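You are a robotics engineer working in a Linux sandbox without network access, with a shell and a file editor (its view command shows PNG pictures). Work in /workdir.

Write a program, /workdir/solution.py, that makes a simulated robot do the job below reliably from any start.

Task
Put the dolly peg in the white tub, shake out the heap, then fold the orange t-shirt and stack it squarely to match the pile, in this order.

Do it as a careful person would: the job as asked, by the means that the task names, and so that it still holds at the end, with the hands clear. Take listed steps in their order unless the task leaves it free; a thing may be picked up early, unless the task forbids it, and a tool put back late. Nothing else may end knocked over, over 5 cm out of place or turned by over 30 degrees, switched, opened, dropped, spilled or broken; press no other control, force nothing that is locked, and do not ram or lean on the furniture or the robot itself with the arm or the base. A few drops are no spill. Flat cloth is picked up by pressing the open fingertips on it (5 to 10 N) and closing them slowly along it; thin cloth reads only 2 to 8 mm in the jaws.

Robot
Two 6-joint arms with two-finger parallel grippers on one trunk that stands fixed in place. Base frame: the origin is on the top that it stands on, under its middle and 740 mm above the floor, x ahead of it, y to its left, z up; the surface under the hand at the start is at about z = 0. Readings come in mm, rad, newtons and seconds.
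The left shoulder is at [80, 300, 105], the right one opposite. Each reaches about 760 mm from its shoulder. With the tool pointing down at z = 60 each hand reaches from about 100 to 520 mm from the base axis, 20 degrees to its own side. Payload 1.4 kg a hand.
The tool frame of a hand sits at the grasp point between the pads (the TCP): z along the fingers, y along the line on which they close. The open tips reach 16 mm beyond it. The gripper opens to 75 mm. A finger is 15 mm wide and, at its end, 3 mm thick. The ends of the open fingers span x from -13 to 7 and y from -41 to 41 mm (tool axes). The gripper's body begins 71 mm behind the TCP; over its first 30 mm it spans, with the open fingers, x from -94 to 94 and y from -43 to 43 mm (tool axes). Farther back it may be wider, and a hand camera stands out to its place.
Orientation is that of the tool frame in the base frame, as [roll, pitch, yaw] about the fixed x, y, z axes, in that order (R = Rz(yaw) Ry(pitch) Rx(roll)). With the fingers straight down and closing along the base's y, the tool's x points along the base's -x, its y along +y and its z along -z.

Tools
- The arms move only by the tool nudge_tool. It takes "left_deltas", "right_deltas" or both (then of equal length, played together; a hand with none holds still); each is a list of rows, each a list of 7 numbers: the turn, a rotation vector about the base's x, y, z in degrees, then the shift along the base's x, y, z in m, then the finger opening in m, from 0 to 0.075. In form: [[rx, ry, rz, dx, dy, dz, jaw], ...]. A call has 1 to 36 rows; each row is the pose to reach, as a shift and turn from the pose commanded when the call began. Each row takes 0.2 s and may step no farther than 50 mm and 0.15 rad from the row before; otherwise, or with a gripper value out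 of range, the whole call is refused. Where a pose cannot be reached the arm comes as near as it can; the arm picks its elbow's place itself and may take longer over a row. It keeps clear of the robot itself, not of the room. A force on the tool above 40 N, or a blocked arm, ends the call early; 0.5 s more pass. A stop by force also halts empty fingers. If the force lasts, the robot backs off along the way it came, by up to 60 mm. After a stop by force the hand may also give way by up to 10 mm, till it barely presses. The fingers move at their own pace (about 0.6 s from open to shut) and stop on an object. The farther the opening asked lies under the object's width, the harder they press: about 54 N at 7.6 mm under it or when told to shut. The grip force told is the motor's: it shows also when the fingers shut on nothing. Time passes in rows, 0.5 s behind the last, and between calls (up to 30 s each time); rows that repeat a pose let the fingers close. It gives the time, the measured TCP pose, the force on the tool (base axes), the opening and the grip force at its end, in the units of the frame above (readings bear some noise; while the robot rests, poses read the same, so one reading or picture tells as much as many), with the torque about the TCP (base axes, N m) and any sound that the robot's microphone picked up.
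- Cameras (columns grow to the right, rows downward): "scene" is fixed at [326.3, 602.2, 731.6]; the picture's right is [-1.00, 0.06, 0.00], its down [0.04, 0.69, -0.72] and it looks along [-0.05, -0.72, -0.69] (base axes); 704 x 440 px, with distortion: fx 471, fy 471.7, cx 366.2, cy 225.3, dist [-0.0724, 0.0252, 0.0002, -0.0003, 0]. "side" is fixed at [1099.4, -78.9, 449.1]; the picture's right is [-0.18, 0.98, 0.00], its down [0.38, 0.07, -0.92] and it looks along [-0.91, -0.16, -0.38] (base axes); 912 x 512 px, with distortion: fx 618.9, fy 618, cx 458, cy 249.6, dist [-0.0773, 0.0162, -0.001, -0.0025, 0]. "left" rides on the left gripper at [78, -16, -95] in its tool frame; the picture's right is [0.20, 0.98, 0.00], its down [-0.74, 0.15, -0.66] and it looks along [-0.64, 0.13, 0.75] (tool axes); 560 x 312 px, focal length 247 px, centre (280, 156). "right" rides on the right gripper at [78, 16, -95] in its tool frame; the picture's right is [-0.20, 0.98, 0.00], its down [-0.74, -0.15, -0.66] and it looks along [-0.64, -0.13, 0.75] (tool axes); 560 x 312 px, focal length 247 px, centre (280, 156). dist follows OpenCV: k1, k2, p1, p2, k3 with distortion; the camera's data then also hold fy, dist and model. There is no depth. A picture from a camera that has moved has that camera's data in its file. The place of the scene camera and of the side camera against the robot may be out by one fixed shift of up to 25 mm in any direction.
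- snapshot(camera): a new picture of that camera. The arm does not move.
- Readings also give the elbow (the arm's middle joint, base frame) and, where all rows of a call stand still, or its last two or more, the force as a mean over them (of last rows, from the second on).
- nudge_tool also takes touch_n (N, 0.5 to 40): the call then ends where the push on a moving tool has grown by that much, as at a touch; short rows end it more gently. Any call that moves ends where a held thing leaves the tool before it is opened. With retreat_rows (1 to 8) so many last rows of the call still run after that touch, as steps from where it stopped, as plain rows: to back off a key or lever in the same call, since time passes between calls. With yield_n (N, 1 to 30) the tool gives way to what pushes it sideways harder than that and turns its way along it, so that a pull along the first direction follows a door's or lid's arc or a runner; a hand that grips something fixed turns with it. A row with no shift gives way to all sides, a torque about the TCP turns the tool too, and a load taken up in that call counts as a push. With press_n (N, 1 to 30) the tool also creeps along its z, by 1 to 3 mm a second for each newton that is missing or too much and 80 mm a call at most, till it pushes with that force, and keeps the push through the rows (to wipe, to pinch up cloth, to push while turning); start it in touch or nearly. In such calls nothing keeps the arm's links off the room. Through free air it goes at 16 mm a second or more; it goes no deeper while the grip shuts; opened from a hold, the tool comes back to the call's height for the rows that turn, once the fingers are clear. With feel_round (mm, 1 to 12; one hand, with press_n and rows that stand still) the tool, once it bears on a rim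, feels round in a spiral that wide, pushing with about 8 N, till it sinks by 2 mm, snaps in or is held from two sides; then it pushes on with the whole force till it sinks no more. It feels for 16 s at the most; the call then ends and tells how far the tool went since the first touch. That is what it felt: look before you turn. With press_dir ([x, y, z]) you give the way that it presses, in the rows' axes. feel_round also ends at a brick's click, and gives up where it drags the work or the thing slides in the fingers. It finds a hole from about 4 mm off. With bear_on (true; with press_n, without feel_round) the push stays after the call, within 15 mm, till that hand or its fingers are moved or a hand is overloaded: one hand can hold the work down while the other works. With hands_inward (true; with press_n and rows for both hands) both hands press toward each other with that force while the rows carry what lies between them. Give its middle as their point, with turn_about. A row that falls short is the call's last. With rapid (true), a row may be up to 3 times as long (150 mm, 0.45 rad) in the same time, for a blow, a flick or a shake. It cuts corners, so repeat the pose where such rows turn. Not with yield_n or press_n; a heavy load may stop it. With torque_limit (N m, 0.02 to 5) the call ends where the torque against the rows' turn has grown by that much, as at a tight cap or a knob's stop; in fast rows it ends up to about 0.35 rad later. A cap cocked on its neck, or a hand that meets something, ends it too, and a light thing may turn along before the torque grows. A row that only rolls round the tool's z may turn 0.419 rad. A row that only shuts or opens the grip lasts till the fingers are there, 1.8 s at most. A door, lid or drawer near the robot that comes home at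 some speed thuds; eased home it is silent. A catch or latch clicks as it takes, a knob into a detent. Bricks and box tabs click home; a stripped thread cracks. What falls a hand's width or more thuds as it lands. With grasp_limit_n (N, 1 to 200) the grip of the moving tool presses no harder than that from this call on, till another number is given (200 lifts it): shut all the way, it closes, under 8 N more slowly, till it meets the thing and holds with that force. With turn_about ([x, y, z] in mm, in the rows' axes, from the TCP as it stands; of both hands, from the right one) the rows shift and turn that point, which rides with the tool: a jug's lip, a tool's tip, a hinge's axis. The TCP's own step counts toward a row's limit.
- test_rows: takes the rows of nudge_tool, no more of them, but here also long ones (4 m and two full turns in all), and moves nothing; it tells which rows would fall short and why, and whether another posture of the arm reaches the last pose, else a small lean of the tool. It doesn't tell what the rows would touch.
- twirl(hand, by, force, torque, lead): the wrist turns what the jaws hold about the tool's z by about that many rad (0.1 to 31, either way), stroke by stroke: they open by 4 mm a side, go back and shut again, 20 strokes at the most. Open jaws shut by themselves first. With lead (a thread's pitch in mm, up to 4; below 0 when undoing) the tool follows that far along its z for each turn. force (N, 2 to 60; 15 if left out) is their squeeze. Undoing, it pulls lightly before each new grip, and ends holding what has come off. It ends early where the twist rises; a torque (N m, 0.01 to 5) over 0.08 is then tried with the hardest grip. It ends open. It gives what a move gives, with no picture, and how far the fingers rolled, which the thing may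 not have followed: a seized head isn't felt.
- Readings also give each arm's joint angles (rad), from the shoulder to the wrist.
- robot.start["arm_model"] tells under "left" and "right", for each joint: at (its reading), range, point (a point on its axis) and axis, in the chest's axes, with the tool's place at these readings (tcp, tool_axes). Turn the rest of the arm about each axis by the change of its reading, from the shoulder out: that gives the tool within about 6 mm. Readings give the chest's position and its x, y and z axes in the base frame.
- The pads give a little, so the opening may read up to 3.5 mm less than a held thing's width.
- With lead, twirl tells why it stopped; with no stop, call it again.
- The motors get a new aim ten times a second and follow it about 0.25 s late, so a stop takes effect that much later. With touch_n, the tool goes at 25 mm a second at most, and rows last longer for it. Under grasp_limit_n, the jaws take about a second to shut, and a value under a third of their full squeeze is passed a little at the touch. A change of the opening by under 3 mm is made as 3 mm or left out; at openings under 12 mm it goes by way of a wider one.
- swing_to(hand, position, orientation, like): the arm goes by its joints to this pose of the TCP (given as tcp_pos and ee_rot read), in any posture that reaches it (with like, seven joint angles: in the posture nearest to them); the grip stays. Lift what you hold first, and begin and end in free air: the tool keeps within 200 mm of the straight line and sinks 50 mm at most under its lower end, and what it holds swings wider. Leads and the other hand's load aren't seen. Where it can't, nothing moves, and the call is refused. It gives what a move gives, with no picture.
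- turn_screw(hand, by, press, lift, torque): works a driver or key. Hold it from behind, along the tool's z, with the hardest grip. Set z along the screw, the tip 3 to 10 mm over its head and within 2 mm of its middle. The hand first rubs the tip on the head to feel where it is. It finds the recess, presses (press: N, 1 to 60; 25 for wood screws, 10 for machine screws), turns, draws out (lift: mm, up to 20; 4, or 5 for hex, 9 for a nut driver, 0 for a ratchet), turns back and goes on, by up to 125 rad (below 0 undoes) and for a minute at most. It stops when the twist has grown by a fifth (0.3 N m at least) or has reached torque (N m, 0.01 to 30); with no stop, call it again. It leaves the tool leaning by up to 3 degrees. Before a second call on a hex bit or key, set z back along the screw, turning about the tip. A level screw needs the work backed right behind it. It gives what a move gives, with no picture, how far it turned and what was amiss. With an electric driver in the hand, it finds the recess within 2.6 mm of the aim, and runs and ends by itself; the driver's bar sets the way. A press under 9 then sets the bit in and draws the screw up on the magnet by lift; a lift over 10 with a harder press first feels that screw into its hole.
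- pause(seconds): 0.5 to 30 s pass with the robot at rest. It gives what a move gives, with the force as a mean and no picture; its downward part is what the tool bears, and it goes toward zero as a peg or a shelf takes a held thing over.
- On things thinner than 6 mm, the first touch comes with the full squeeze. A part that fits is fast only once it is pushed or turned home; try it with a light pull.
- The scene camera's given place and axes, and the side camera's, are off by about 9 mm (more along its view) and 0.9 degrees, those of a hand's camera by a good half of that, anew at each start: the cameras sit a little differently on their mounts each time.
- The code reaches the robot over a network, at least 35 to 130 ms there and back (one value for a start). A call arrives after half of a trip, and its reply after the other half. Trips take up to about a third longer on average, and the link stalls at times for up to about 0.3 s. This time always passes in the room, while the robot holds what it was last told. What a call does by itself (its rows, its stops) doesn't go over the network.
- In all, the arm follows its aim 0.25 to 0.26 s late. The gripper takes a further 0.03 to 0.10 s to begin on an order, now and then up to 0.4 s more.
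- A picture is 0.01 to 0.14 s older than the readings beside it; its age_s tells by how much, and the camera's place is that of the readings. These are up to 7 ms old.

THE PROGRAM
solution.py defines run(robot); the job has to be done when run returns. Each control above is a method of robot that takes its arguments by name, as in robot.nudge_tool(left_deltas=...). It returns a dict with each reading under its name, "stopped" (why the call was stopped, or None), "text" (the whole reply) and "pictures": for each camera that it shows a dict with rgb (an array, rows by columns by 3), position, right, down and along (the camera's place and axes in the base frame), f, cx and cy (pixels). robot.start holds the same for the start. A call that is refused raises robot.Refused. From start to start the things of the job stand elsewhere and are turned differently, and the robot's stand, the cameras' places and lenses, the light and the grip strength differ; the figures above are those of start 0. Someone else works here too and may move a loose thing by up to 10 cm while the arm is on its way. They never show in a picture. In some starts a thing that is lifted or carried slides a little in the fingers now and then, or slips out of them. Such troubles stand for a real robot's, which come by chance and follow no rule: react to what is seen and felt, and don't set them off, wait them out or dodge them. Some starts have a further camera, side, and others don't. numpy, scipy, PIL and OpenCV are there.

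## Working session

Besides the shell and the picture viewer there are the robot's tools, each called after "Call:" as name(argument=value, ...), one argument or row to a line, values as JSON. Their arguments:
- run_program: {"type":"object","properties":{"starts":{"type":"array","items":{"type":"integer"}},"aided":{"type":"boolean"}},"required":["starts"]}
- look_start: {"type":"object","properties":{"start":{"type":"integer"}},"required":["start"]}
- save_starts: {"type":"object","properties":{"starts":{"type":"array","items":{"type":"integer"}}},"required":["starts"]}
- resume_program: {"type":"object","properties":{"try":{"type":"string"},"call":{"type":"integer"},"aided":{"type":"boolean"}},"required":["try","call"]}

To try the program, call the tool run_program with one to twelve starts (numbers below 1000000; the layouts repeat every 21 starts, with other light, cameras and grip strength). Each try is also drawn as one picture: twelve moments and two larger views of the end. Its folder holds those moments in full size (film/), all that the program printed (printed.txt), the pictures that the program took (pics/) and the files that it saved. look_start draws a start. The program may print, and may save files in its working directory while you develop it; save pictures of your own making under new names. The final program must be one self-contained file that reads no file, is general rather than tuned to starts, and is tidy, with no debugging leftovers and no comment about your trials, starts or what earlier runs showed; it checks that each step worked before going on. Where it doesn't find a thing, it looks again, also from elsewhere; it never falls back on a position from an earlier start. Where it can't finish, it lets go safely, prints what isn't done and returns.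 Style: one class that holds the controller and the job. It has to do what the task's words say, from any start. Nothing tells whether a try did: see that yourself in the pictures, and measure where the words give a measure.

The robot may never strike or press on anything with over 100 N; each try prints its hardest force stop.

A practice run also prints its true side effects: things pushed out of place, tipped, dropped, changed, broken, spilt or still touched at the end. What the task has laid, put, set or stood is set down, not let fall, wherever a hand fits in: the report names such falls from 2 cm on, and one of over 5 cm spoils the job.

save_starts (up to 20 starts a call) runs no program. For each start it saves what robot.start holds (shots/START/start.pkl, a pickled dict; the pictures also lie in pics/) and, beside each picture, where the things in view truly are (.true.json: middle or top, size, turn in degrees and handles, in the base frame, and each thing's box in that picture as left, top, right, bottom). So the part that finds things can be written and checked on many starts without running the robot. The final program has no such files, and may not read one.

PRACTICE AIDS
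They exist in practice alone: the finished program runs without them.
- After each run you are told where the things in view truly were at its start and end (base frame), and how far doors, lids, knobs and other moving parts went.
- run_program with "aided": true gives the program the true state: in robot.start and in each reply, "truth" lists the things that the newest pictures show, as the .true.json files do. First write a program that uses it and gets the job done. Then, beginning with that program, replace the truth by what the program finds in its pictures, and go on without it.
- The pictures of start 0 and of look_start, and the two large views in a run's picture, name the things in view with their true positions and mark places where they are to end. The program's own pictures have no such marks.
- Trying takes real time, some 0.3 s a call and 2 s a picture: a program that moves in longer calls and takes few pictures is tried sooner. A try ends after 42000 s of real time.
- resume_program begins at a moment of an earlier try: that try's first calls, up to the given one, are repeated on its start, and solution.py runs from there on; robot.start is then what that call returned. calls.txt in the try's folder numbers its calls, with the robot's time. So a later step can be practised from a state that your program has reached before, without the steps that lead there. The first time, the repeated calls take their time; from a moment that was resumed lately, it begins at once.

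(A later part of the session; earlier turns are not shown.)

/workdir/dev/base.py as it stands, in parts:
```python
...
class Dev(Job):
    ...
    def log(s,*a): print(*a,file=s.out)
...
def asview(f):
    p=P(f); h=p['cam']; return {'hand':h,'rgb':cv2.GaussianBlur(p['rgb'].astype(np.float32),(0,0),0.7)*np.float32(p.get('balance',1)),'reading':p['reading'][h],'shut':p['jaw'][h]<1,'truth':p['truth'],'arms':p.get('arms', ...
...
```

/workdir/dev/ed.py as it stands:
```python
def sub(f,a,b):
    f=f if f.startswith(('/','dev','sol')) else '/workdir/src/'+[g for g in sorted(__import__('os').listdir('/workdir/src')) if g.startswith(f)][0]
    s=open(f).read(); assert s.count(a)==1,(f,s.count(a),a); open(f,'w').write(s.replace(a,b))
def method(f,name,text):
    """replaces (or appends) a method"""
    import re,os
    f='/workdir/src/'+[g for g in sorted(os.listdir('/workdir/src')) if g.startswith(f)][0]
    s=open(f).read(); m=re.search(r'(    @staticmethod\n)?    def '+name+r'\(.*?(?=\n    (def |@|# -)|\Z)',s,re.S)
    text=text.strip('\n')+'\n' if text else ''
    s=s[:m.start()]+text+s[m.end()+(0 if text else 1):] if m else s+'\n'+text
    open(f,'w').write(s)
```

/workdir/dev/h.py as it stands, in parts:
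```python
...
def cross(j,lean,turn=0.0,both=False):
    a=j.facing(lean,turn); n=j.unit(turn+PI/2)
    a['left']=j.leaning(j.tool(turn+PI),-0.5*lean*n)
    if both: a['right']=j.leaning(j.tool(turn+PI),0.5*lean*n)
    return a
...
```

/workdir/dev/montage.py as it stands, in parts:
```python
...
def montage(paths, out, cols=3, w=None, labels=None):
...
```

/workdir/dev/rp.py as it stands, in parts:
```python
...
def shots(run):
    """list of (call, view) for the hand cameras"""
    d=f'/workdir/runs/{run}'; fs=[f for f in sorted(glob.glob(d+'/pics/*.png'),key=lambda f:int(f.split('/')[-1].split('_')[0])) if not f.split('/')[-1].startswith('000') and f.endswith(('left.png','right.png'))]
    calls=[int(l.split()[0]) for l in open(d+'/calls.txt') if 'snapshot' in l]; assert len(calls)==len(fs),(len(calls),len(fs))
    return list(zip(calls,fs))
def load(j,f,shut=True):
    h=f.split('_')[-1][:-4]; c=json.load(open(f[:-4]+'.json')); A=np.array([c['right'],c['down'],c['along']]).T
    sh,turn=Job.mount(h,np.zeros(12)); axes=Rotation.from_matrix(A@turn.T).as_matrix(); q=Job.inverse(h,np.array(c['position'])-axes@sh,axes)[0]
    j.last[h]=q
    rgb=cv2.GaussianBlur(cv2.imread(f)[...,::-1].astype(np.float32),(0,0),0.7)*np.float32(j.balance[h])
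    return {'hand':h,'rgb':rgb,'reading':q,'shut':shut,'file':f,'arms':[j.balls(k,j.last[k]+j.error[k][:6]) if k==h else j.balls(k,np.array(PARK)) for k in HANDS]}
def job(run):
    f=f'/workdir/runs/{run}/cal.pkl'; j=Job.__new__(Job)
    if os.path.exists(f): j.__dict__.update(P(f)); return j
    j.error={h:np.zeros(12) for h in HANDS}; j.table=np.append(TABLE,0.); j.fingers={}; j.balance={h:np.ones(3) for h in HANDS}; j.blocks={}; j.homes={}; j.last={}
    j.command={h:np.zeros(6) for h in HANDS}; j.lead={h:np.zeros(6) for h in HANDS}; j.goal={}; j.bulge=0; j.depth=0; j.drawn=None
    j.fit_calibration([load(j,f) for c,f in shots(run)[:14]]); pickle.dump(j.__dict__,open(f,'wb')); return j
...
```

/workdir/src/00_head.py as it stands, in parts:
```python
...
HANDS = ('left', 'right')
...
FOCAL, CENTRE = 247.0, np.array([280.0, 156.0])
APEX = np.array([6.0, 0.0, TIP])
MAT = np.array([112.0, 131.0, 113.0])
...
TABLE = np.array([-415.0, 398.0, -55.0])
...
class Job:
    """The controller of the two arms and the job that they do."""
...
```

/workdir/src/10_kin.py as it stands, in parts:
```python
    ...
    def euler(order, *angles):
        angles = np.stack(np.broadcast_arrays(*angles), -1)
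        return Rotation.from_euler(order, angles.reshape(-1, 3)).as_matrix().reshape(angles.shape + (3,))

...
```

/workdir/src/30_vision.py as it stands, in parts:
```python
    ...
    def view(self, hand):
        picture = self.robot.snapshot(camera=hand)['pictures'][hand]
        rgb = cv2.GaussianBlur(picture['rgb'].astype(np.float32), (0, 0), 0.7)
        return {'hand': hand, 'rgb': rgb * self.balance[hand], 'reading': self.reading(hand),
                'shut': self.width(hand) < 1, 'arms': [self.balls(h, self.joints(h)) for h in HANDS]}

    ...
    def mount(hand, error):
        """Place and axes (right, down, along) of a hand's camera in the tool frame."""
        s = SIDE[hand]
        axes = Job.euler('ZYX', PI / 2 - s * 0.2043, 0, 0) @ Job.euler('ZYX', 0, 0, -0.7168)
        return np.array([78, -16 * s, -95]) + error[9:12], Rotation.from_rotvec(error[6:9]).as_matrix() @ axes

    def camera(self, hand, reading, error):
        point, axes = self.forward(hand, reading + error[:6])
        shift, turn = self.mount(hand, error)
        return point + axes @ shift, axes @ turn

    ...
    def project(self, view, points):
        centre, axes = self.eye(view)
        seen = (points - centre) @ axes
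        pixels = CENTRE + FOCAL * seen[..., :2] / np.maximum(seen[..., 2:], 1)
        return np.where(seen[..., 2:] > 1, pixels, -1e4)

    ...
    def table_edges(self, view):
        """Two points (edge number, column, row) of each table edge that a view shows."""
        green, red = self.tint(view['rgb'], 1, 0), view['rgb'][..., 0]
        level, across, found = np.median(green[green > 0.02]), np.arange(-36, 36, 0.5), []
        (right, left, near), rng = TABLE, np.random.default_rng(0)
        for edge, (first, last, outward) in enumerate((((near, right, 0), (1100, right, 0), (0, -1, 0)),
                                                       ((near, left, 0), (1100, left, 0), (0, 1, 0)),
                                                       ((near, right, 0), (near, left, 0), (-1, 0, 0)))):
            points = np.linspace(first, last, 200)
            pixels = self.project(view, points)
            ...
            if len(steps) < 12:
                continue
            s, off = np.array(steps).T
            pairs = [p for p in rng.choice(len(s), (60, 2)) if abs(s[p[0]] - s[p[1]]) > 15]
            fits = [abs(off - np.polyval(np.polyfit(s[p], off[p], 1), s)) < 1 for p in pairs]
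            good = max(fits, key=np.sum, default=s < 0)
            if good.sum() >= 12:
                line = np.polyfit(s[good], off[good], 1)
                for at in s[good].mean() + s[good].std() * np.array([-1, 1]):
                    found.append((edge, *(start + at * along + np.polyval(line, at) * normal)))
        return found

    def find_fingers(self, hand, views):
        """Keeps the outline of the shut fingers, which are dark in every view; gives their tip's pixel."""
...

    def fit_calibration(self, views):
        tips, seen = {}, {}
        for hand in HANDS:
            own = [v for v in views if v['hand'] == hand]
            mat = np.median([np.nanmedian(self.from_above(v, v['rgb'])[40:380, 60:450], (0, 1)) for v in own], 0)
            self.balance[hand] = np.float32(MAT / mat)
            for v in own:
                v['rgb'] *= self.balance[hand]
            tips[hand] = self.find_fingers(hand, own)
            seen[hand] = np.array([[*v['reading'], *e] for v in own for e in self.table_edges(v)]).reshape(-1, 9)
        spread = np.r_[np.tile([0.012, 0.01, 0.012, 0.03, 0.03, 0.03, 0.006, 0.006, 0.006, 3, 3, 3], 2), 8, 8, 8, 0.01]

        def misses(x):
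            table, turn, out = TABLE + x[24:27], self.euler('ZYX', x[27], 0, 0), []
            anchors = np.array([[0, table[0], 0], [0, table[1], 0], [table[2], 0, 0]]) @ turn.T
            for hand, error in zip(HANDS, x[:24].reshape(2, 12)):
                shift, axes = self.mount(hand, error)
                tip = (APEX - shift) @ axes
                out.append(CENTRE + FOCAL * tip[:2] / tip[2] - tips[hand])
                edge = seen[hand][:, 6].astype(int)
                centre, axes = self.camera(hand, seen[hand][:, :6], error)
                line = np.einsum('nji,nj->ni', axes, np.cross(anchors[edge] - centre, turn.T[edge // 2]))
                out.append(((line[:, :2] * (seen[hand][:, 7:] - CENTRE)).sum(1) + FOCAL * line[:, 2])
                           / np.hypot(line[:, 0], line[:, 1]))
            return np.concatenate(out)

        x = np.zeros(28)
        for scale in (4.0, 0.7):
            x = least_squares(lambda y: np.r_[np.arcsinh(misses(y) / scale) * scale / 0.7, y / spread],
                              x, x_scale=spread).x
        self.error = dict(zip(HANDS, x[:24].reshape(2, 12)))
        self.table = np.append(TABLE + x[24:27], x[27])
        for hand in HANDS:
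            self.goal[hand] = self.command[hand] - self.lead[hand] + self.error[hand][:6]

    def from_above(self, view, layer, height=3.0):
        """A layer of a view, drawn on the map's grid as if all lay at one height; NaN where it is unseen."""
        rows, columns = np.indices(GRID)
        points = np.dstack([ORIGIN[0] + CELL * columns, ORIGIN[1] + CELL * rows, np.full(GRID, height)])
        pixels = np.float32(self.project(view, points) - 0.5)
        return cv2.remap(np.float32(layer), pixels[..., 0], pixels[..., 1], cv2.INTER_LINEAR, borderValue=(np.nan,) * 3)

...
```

View /workdir/view/a.png

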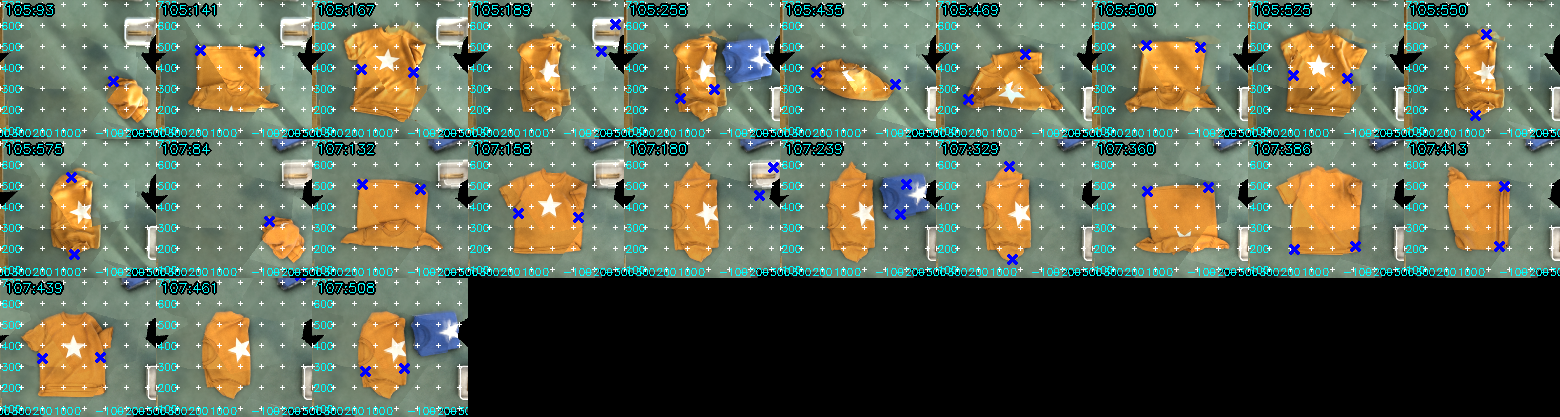

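```bash
cd /workdir; S=0.72 python3 dev/seq2.py 059_start105:140:260 059_start105:499:551 >/dev/null
```

```text
(no output)
```

View /workdir/view/a.png

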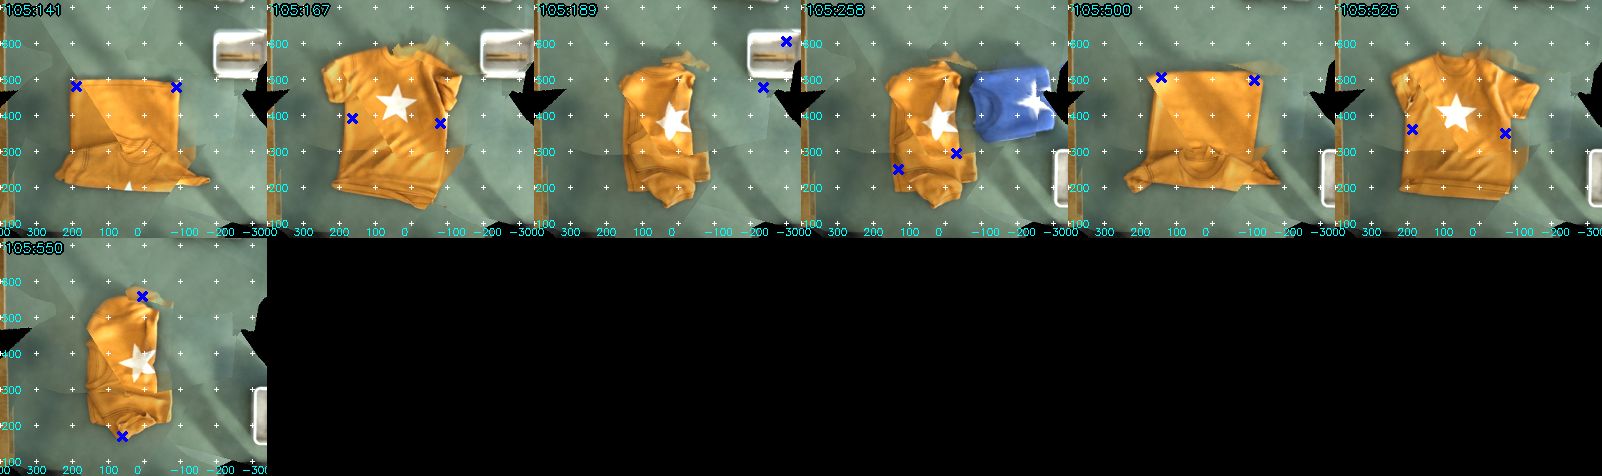

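```bash
cd /workdir; cat > dev/cal2.py <<'EOF'
import sys; sys.path.insert(0,'/workdir/dev')
from rp import *
r=sys.argv[1]; j=job(r); vs=[load(j,f) for c,f in shots(r)[:14]]; ims=[];labs=[]
print(j.table,j.balance)
for h in sys.argv[2:] or HANDS:
  print(h,j.error[h].round(3).tolist())
  for v in vs:
    if v['hand']!=h: continue
    im=cv2.imread(v['file']); es=j.table_edges(v)
    t=j.table; R=Job.euler('ZYX',t[3],0,0)
    for a,b in (((t[2],t[0],0),(1100,t[0],0)),((t[2],t[1],0),(1100,t[1],0)),((t[2],t[0],0),(t[2],t[1],0))):
        for p in j.project(v,np.linspace(a,b,60)@R.T):
            if abs(p).max()<1000: cv2.circle(im,(int(p[0]),int(p[1])),1,(255,0,0),-1)
    for e,x,y in es: cv2.circle(im,(int(x),int(y)),5,(0,0,255),1)
    ims.append(im); labs.append(f'{h} {[e[0] for e in es[::2]]}')
montage(ims,'/workdir/view/a.png',3,None,labs)
EOF
python3 dev/cal2.py 059_start105
```

```text
[-416.53  382.8   -53.38    0.  ] {'left': array([0.91, 1.01, 1.12], dtype=float32), 'right': array([1.23, 1.33, 1.47], dtype=float32)}
left [-0.013, -0.024, -0.01, 0.085, -0.042, -0.048, -0.0, 0.016, 0.0, -0.579, 3.962, -2.822]
right [0.015, 0.0, -0.001, -0.018, 0.023, 0.027, -0.004, -0.006, 0.001, -3.66, 0.181, -2.577]
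```

View /workdir/view/a.png

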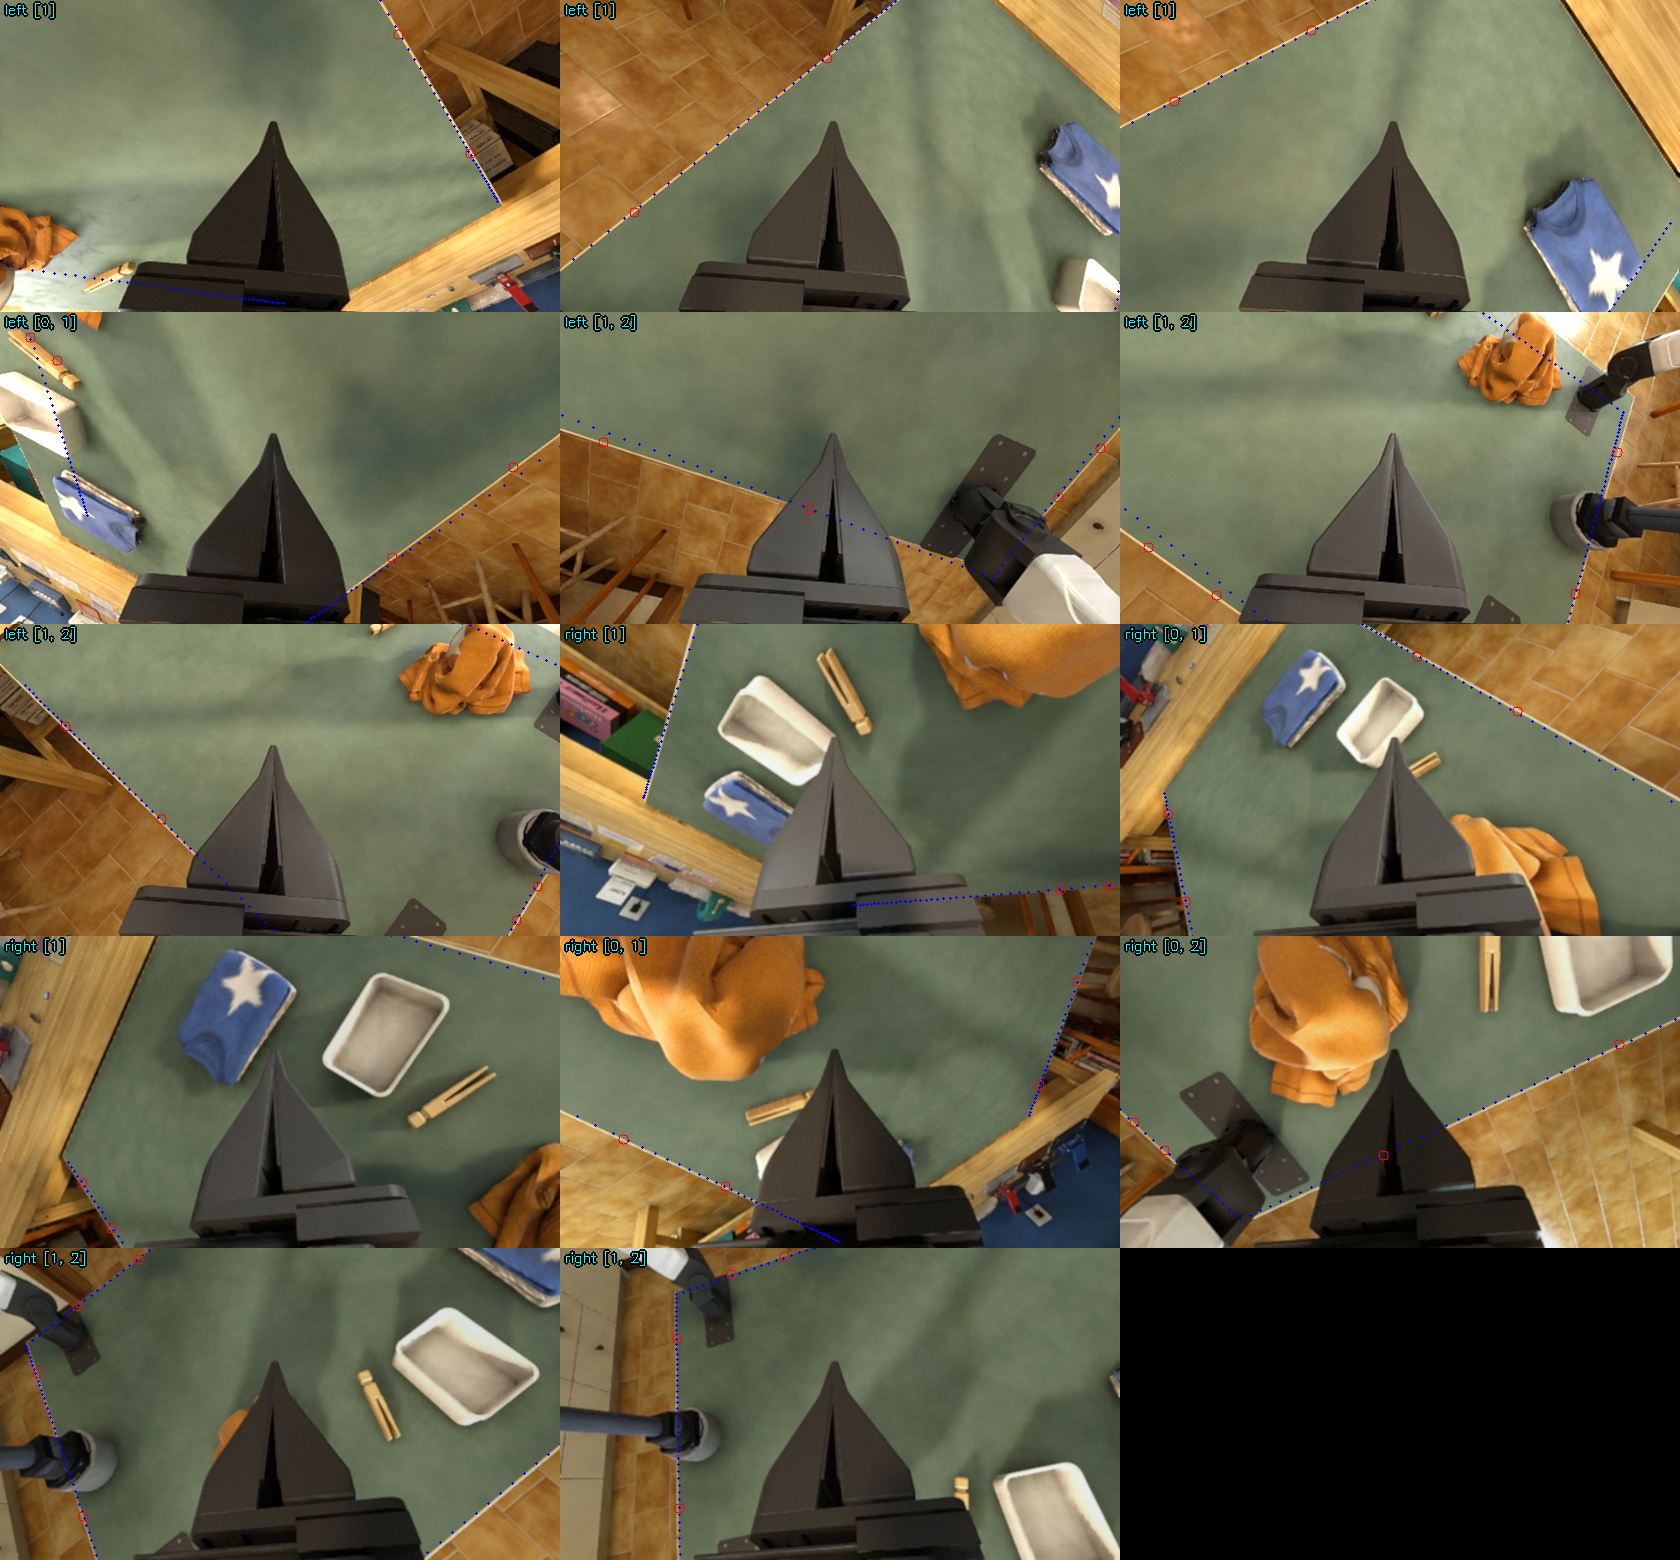

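```bash
cd /workdir; cat > dev/calx.py <<'EOF'
"""collects the calibration measurements of many runs"""
import sys; sys.path.insert(0,'/workdir/dev')
from rp import *
def blank():
    j=Job.__new__(Job)
    j.error={h:np.zeros(12) for h in HANDS}; j.table=np.append(TABLE,0.); j.fingers={}; j.balance={h:np.ones(3) for h in HANDS}; j.blocks={}; j.homes={}; j.last={}
    j.command={h:np.zeros(6) for h in HANDS}; j.lead={h:np.zeros(6) for h in HANDS}; j.goal={}; return j
def calviews(r):
    j=blank(); fs=[f for f in sorted(glob.glob(f'/workdir/runs/{r}/p*.pkl')) if f.endswith(('left.pkl','right.pkl'))][:14]
    if fs: return j,[asview(f) for f in fs]
    return j,[load(j,f) for c,f in shots(r)[:14]]
def allruns():
    out={}
    for d in sorted(glob.glob('/workdir/runs/0[4-9]*_start*')):
        r=d.split('/')[-1]
        if os.path.exists(d+'/p022_right.pkl') and os.path.exists(d+'/p003_left.pkl') or (int(r[:3])>=59 and not os.path.exists(d+'/log.txt')): out[r.split('start')[1]]=r
    return list(out.values())
EOF
python3 - <<'EOF'
import sys; sys.path.insert(0,'/workdir/dev')
from calx import *
import base
src=open('/workdir/src/30_vision.py').read()
R=allruns(); print(len(R))
keep={}
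orig=base.least_squares
for r in R:
    j,vs=calviews(r); last={}
    def ls(f,x,**k):
        o=orig(f,x,**k); last['o']=o; return o
    base.least_squares=ls
    t=time.time(); j.fit_calibration(vs); o=last['o']; res=np.sinh(o.fun[:-28])*0.7
    print(r,len(res),'cost %.0f'%o.cost,np.sort(abs(res))[-5:].round(1),'max joint',abs(o.x[[0,1,2,3,4,5,12,13,14,15,16,17]]).max().round(3),j.table[:3].round(),'%.1fs'%(time.time()-t))
EOF
```

```text
59
051_start0 58 cost 38 [2.2 2.2 2.4 2.9 3.3] max joint 0.069 [-418.  398.  -61.] 0.9s
056_start1 54 cost 30 [1.  1.2 2.  5.  5.8] max joint 0.07 [-418.  402.  -65.] 0.8s
055_start10 50 cost 26 [1.1 1.1 1.8 2.  2.6] max joint 0.08 [-413.  394.  -53.] 0.8s
056_start12 58 cost 32 [1.9 2.1 2.1 2.4 2.8] max joint 0.049 [-418.  395.  -62.] 0.9s
056_start13 58 cost 35 [1.3 1.5 3.  3.5 4.2] max joint 0.035 [-416.  400.  -57.] 0.8s
049_start2 52 cost 27 [1.5 1.8 1.8 2.4 3.4] max joint 0.065 [-418.  393.  -50.] 0.8s
056_start3 66 cost 31 [1.6 1.6 1.6 2.3 2.4] max joint 0.028 [-417.  394.  -49.] 0.8s
055_start4 60 cost 29 [1.5 1.6 1.6 2.2 2.4] max joint 0.057 [-413.  399.  -49.] 1.1s
049_start5 58 cost 33 [1.7 1.7 2.  2.1 2.3] max joint 0.082 [-414.  396.  -51.] 0.8s
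056_start7 56 cost 28 [1.7 1.7 1.8 2.9 3.3] max joint 0.048 [-410.  398.  -63.] 0.8s
049_start8 58 cost 30 [1.4 1.4 1.8 1.8 2.3] max joint 0.053 [-416.  392.  -47.] 0.7s
056_start9 52 cost 21 [1.1 1.5 1.9 3.4 4. ] max joint 0.04 [-417.  395.  -53.] 0.7s
049_start14 62 cost 25 [1.3 1.6 2.1 2.2 3.5] max joint 0.036 [-415.  394.  -57.] 0.7s
049_start19 60 cost 17 [0.9 1.  1.1 1.2 2.1] max joint 0.036 [-416.  394.  -55.] 0.7s
056_start20 60 cost 29 [1.5 1.6 1.7 1.8 2.3] max joint 0.051 [-414.  393.  -58.] 0.9s
049_start6 64 cost 42 [2.3 2.3 2.4 2.7 3.4] max joint 0.043 [-416.  397.  -53.] 0.9s
056_start11 56 cost 28 [1.3 1.5 1.9 3.1 3.4] max joint 0.048 [-417.  400.  -72.] 0.7s
055_start17 52 cost 32 [1.7 1.8 1.8 2.1 2.4] max joint 0.028 [-416.  401.  -72.] 0.8s
055_start15 56 cost 30 [1.5 1.6 1.9 2.  2.1] max joint 0.031 [-411.  396.  -56.] 0.7s
055_start16 54 cost 35 [1.6 2.  2.1 2.1 2.2] max joint 0.059 [-413.  393.  -45.] 0.8s
055_start18 58 cost 28 [1.8 1.9 2.1 2.1 2.9] max joint 0.055 [-415.  400.  -62.] 0.8s
055_start21 50 cost 31 [1.8 2.  2.3 2.9 3.7] max joint 0.063 [-419.  401.  -63.] 0.8s
055_start26 60 cost 31 [1.3 1.7 1.9 1.9 2.4] max joint 0.079 [-414.  395.  -54.] 0.8s
057_start43 56 cost 27 [1.  1.  1.2 1.3 1.4] max joint 0.07 [-416.  400.  -62.] 0.9s
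057_start44 52 cost 33 [1.4 1.4 1.7 2.2 3. ] max joint 0.048 [-421.  403.  -61.] 1.0s
057_start45 58 cost 26 [1.2 1.3 1.4 1.7 2. ] max joint 0.03 [-416.  397.  -53.] 0.8s
057_start46 60 cost 19 [0.9 1.1 1.3 1.9 2.7] max joint 0.052 [-415.  400.  -56.] 0.7s
057_start48 56 cost 37 [1.5 1.5 1.9 2.3 3.5] max joint 0.043 [-417.  393.  -54.] 1.0s
057_start49 62 cost 35 [1.9 1.9 2.  2.2 2.3] max joint 0.047 [-408.  400.  -59.] 0.8s
057_start50 54 cost 24 [1.5 1.5 1.6 1.9 2.2] max joint 0.052 [-416.  395.  -48.] 0.8s
057_start55 52 cost 31 [1.6 3.3 3.4 3.5 4.3] max joint 0.036 [-412.  397.  -49.] 0.8s
057_start56 54 cost 25 [1.4 1.6 3.5 4.1 4.5] max joint 0.039 [-416.  397.  -65.] 0.8s
057_start58 58 cost 33 [1.6 1.6 1.9 2.  2.3] max joint 0.059 [-419.  396.  -56.] 0.9s
057_start61 58 cost 17 [1.  1.  1.1 1.6 1.7] max joint 0.034 [-417.  395.  -55.] 0.7s
057_start62 58 cost 24 [1.1 1.1 1.8 2.1 2.1] max joint 0.059 [-414.  397.  -66.] 0.7s
058_start64 60 cost 24 [1.2 1.3 1.4 1.6 2. ] max joint 0.064 [-415.  398.  -62.] 0.7s
058_start65 62 cost 33 [1.4 2.  2.5 2.6 2.7] max joint 0.067 [-420.  393.  -57.] 1.0s
058_start66 58 cost 29 [1.6 1.7 1.8 2.  2. ] max joint 0.031 [-420.  397.  -54.] 0.9s
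058_start68 58 cost 28 [1.3 2.1 2.1 2.4 3.4] max joint 0.082 [-416.  396.  -54.] 0.7s
058_start71 56 cost 23 [1.3 1.6 1.6 1.8 3. ] max joint 0.051 [-415.  393.  -48.] 0.7s
058_start72 58 cost 20 [1.1 1.2 1.7 3.4 4.1] max joint 0.042 [-418.  397.  -54.] 0.7s
058_start73 52 cost 25 [1.  1.2 2.6 2.7 3. ] max joint 0.078 [-414.  392.  -50.] 0.7s
058_start74 54 cost 25 [1.3 1.5 1.7 2.5 3.3] max joint 0.045 [-416.  398.  -66.] 0.7s
058_start75 52 cost 27 [1.5 1.6 1.6 1.9 2.3] max joint 0.045 [-418.  394.  -60.] 0.7s
058_start77 58 cost 29 [1.7 1.8 3.  3.8 4.8] max joint 0.029 [-416.  395.  -62.] 0.7s
058_start80 50 cost 20 [0.9 1.4 1.9 2.5 2.5] max joint 0.045 [-418.  400.  -70.] 0.8s
058_start82 56 cost 24 [1.6 2.  2.1 2.4 2.7] max joint 0.028 [-416.  397.  -54.] 1.0s
059_start100 50 cost 28 [1.4 1.6 1.8 2.1 2.4] max joint 0.067 [-415.  396.  -54.] 0.9s
059_start101 52 cost 21 [0.9 1.3 1.3 2.  2.7] max joint 0.046 [-416.  399.  -70.] 0.8s
059_start102 60 cost 25 [1.5 1.6 1.7 1.8 2.4] max joint 0.053 [-414.  398.  -58.] 0.8s
059_start103 64 cost 21 [1.2 1.3 1.3 1.3 1.4] max joint 0.022 [-416.  392.  -51.] 0.7s
059_start104 60 cost 22 [0.9 1.5 1.6 2.1 2.2] max joint 0.05 [-417.  395.  -65.] 0.7s
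059_start105 48 cost 74 [ 8.8 10.1 11.4 15.7 17.5] max joint 0.085 [-417.  383.  -53.] 1.2s
059_start106 50 cost 27 [1.1 1.2 1.2 1.5 2.2] max joint 0.065 [-416.  397.  -59.] 0.8s
059_start107 52 cost 26 [1.4 1.4 1.5 1.6 2.4] max joint 0.05 [-421.  400.  -59.] 0.9s
059_start108 58 cost 36 [2.2 2.3 2.4 2.5 2.6] max joint 0.029 [-416.  395.  -50.] 1.0s
059_start109 50 cost 20 [1.1 1.3 1.6 1.9 2.8] max joint 0.059 [-414.  401.  -55.] 0.8s
059_start110 54 cost 27 [1.4 1.5 1.8 2.3 2.3] max joint 0.092 [-416.  394.  -51.] 0.7s
059_start111 50 cost 36 [1.7 2.1 2.1 2.3 3.4] max joint 0.036 [-417.  397.  -51.] 0.8s
```

```bash
cd /workdir; cat > /tmp/e.py <<'EOF'
import sys; sys.path.insert(0,'/workdir/dev')
from ed import *
sub('30','''"""Two points (edge number, column, row) of each table edge that a view shows."""''','''"""For each table edge that a view shows, two points (joint readings, edge number, column, row)."""''')
sub('30',"""                for at in s[good].mean() + s[good].std() * np.array([-1, 1]):
                    found.append((edge, *(start + at * along + np.polyval(line, at) * normal)))
""","""                found.append([(*view['reading'], edge, *(start + at * along + np.polyval(line, at) * normal))
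                              for at in s[good].mean() + s[good].std() * np.array([-1, 1])])
""")
method('30','fit_calibration','''
    def fit_calibration(self, views):
        """Fits the errors to the views, leaving out one false edge after the other until all the rest agree."""
        tips = {}
        for hand in HANDS:
            own = [v for v in views if v['hand'] == hand]
            mat = np.median([np.nanmedian(self.from_above(v, v['rgb'])[40:380, 60:450], (0, 1)) for v in own], 0)
            self.balance[hand] = np.float32(MAT / mat)
            for v in own:
                v['rgb'] *= self.balance[hand]
            tips[hand] = self.find_fingers(hand, own)
        fit = self.fit_errors(tips, [(v['hand'], points) for v in views for points in self.table_edges(v)])
        while fit['worst'] > 6.5:
            edges = fit['edges']
            if len(edges) < 15:
                raise RuntimeError("the table's edges do not agree")
            fit = min((self.fit_errors(tips, edges[:i] + edges[i + 1:]) for i in range(len(edges))),
                      key=lambda other: other['cost'])
        self.error = dict(zip(HANDS, fit['x'][:24].reshape(2, 12)))
        self.table = np.append(TABLE + fit['x'][24:27], fit['x'][27])
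        for hand in HANDS:
            self.goal[hand] = self.command[hand] - self.lead[hand] + self.error[hand][:6]

    def fit_errors(self, tips, edges):
        """The errors of both arms and of the table's place that best explain the pixels of fingertips and edges."""
        seen = {h: np.reshape([points for hand, points in edges if hand == h], (-1, 9)) for h in HANDS}
        spread = np.r_[np.tile([0.012, 0.01, 0.012, 0.03, 0.03, 0.03, 0.006, 0.006, 0.006, 3, 3, 3], 2), 8, 8, 8, 0.01]

        def misses(x):
            table, turn, out = TABLE + x[24:27], self.euler('ZYX', x[27], 0, 0), []
            anchors = np.array([[0, table[0], 0], [0, table[1], 0], [table[2], 0, 0]]) @ turn.T
            for hand, error in zip(HANDS, x[:24].reshape(2, 12)):
                shift, axes = self.mount(hand, error)
                tip = (APEX - shift) @ axes
                out.append(CENTRE + FOCAL * tip[:2] / tip[2] - tips[hand])
                edge = seen[hand][:, 6].astype(int)
                centre, axes = self.camera(hand, seen[hand][:, :6], error)
                line = np.einsum('nji,nj->ni', axes, np.cross(anchors[edge] - centre, turn.T[edge // 2]))
                out.append(((line[:, :2] * (seen[hand][:, 7:] - CENTRE)).sum(1) + FOCAL * line[:, 2])
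                           / np.hypot(line[:, 0], line[:, 1]))
            return np.concatenate(out)

        x = np.zeros(28)
        for scale in (4.0, 0.7):
            fit = least_squares(lambda y: np.r_[np.arcsinh(misses(y) / scale) * scale / 0.7, y / spread], x, x_scale=spread)
            x = fit.x
        return {'x': x, 'cost': fit.cost, 'worst': abs(misses(x)).max(), 'edges': edges}
''')
EOF
python3 /tmp/e.py; python3 - <<'EOF'
import sys; sys.path.insert(0,'/workdir/dev')
from calx import *
for r in ('059_start105','056_start1','059_start100'):
    j,vs=calviews(r); o=j.fit_errors; L=[]
    def f(t,e):
        x=o(t,e); L.append((len(e),round(x['cost']),round(x['worst'],1))); return x
    j.fit_errors=f
    t=time.time(); j.fit_calibration(vs); print(r,L,time.time()-t,j.table,*[j.error[h].round(3).tolist() for h in HANDS])
EOF
rm runs/059_start105/cal.pkl; S=0.72 python3 dev/seq2.py 059_start105:140:260 059_start105:499:551
```

```text
059_start105 [(22, 74, np.float64(17.5)), (21, 69, np.float64(16.8)), (21, 74, np.float64(17.5)), (21, 69, np.float64(16.9)), (21, 72, np.float64(17.5)), (21, 74, np.float64(17.5)), (21, 72, np.float64(17.3)), (21, 73, np.float64(17.6)), (21, 25, np.float64(1.9)), (21, 65, np.float64(17.6)), (21, 73, np.float64(17.5)), (21, 72, np.float64(17.5)), (21, 68, np.float64(16.9)), (21, 71, np.float64(17.6)), (21, 74, np.float64(17.5)), (21, 61, np.float64(17.5)), (21, 71, np.float64(17.5)), (21, 73, np.float64(17.4)), (21, 72, np.float64(17.5)), (21, 69, np.float64(21.5)), (21, 72, np.float64(17.3)), (21, 71, np.float64(17.5)), (21, 74, np.float64(17.5))] 17.25390124320984 [-419.77  399.73  -59.62    0.01] [-0.002, 0.004, 0.016, 0.069, 0.035, -0.047, -0.012, 0.007, 0.0, -2.283, 3.128, 1.754] [0.017, -0.005, -0.009, -0.011, 0.018, 0.029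, -0.003, -0.003, 0.0, -2.493, 0.682, -5.299]
056_start1 [(25, 30, np.float64(5.8))] 0.8283402919769287 [-417.87  401.58  -65.44   -0.  ] [0.011, 0.014, -0.001, 0.009, 0.03, 0.07, 0.003, -0.003, -0.001, -5.696, 0.186, 2.921] [-0.006, -0.002, 0.003, 0.048, -0.01, -0.044, -0.002, 0.008, -0.002, -4.685, -5.202, 1.796]
059_start100 [(23, 28, np.float64(2.4))] 0.9064133167266846 [-414.84  396.01  -53.52    0.  ] [-0.015, -0.01, 0.004, 0.01, -0.03, 0.003, -0.005, 0.0, -0.001, 0.884, -2.233, 2.357] [0.013, -0.007, -0.0, -0.047, 0.009, 0.067, -0.008, -0.002, 0.002, -0.394, -4.124, 1.496]
059_start105 141 area 98 (448,302,90)   (479,199) (477,-88)
059_start105 167 area 130 (425,409,168) flat  (390,175) (377,-80)
059_start105 189 area 67 (392,232,0)  halved (605,-299) (477,-234)
059_start105 258 area 67 (398,232,0)  halved (252,141) (295,-30)
059_start105 500 area 107 (454,329,91)   (505,150) (496,-115)
059_start105 525 area 126 (438,384,87) flat  (359,197) (348,-71)
059_start105 550 area 65 (390,231,179)  halved (559,14) (168,62)
```

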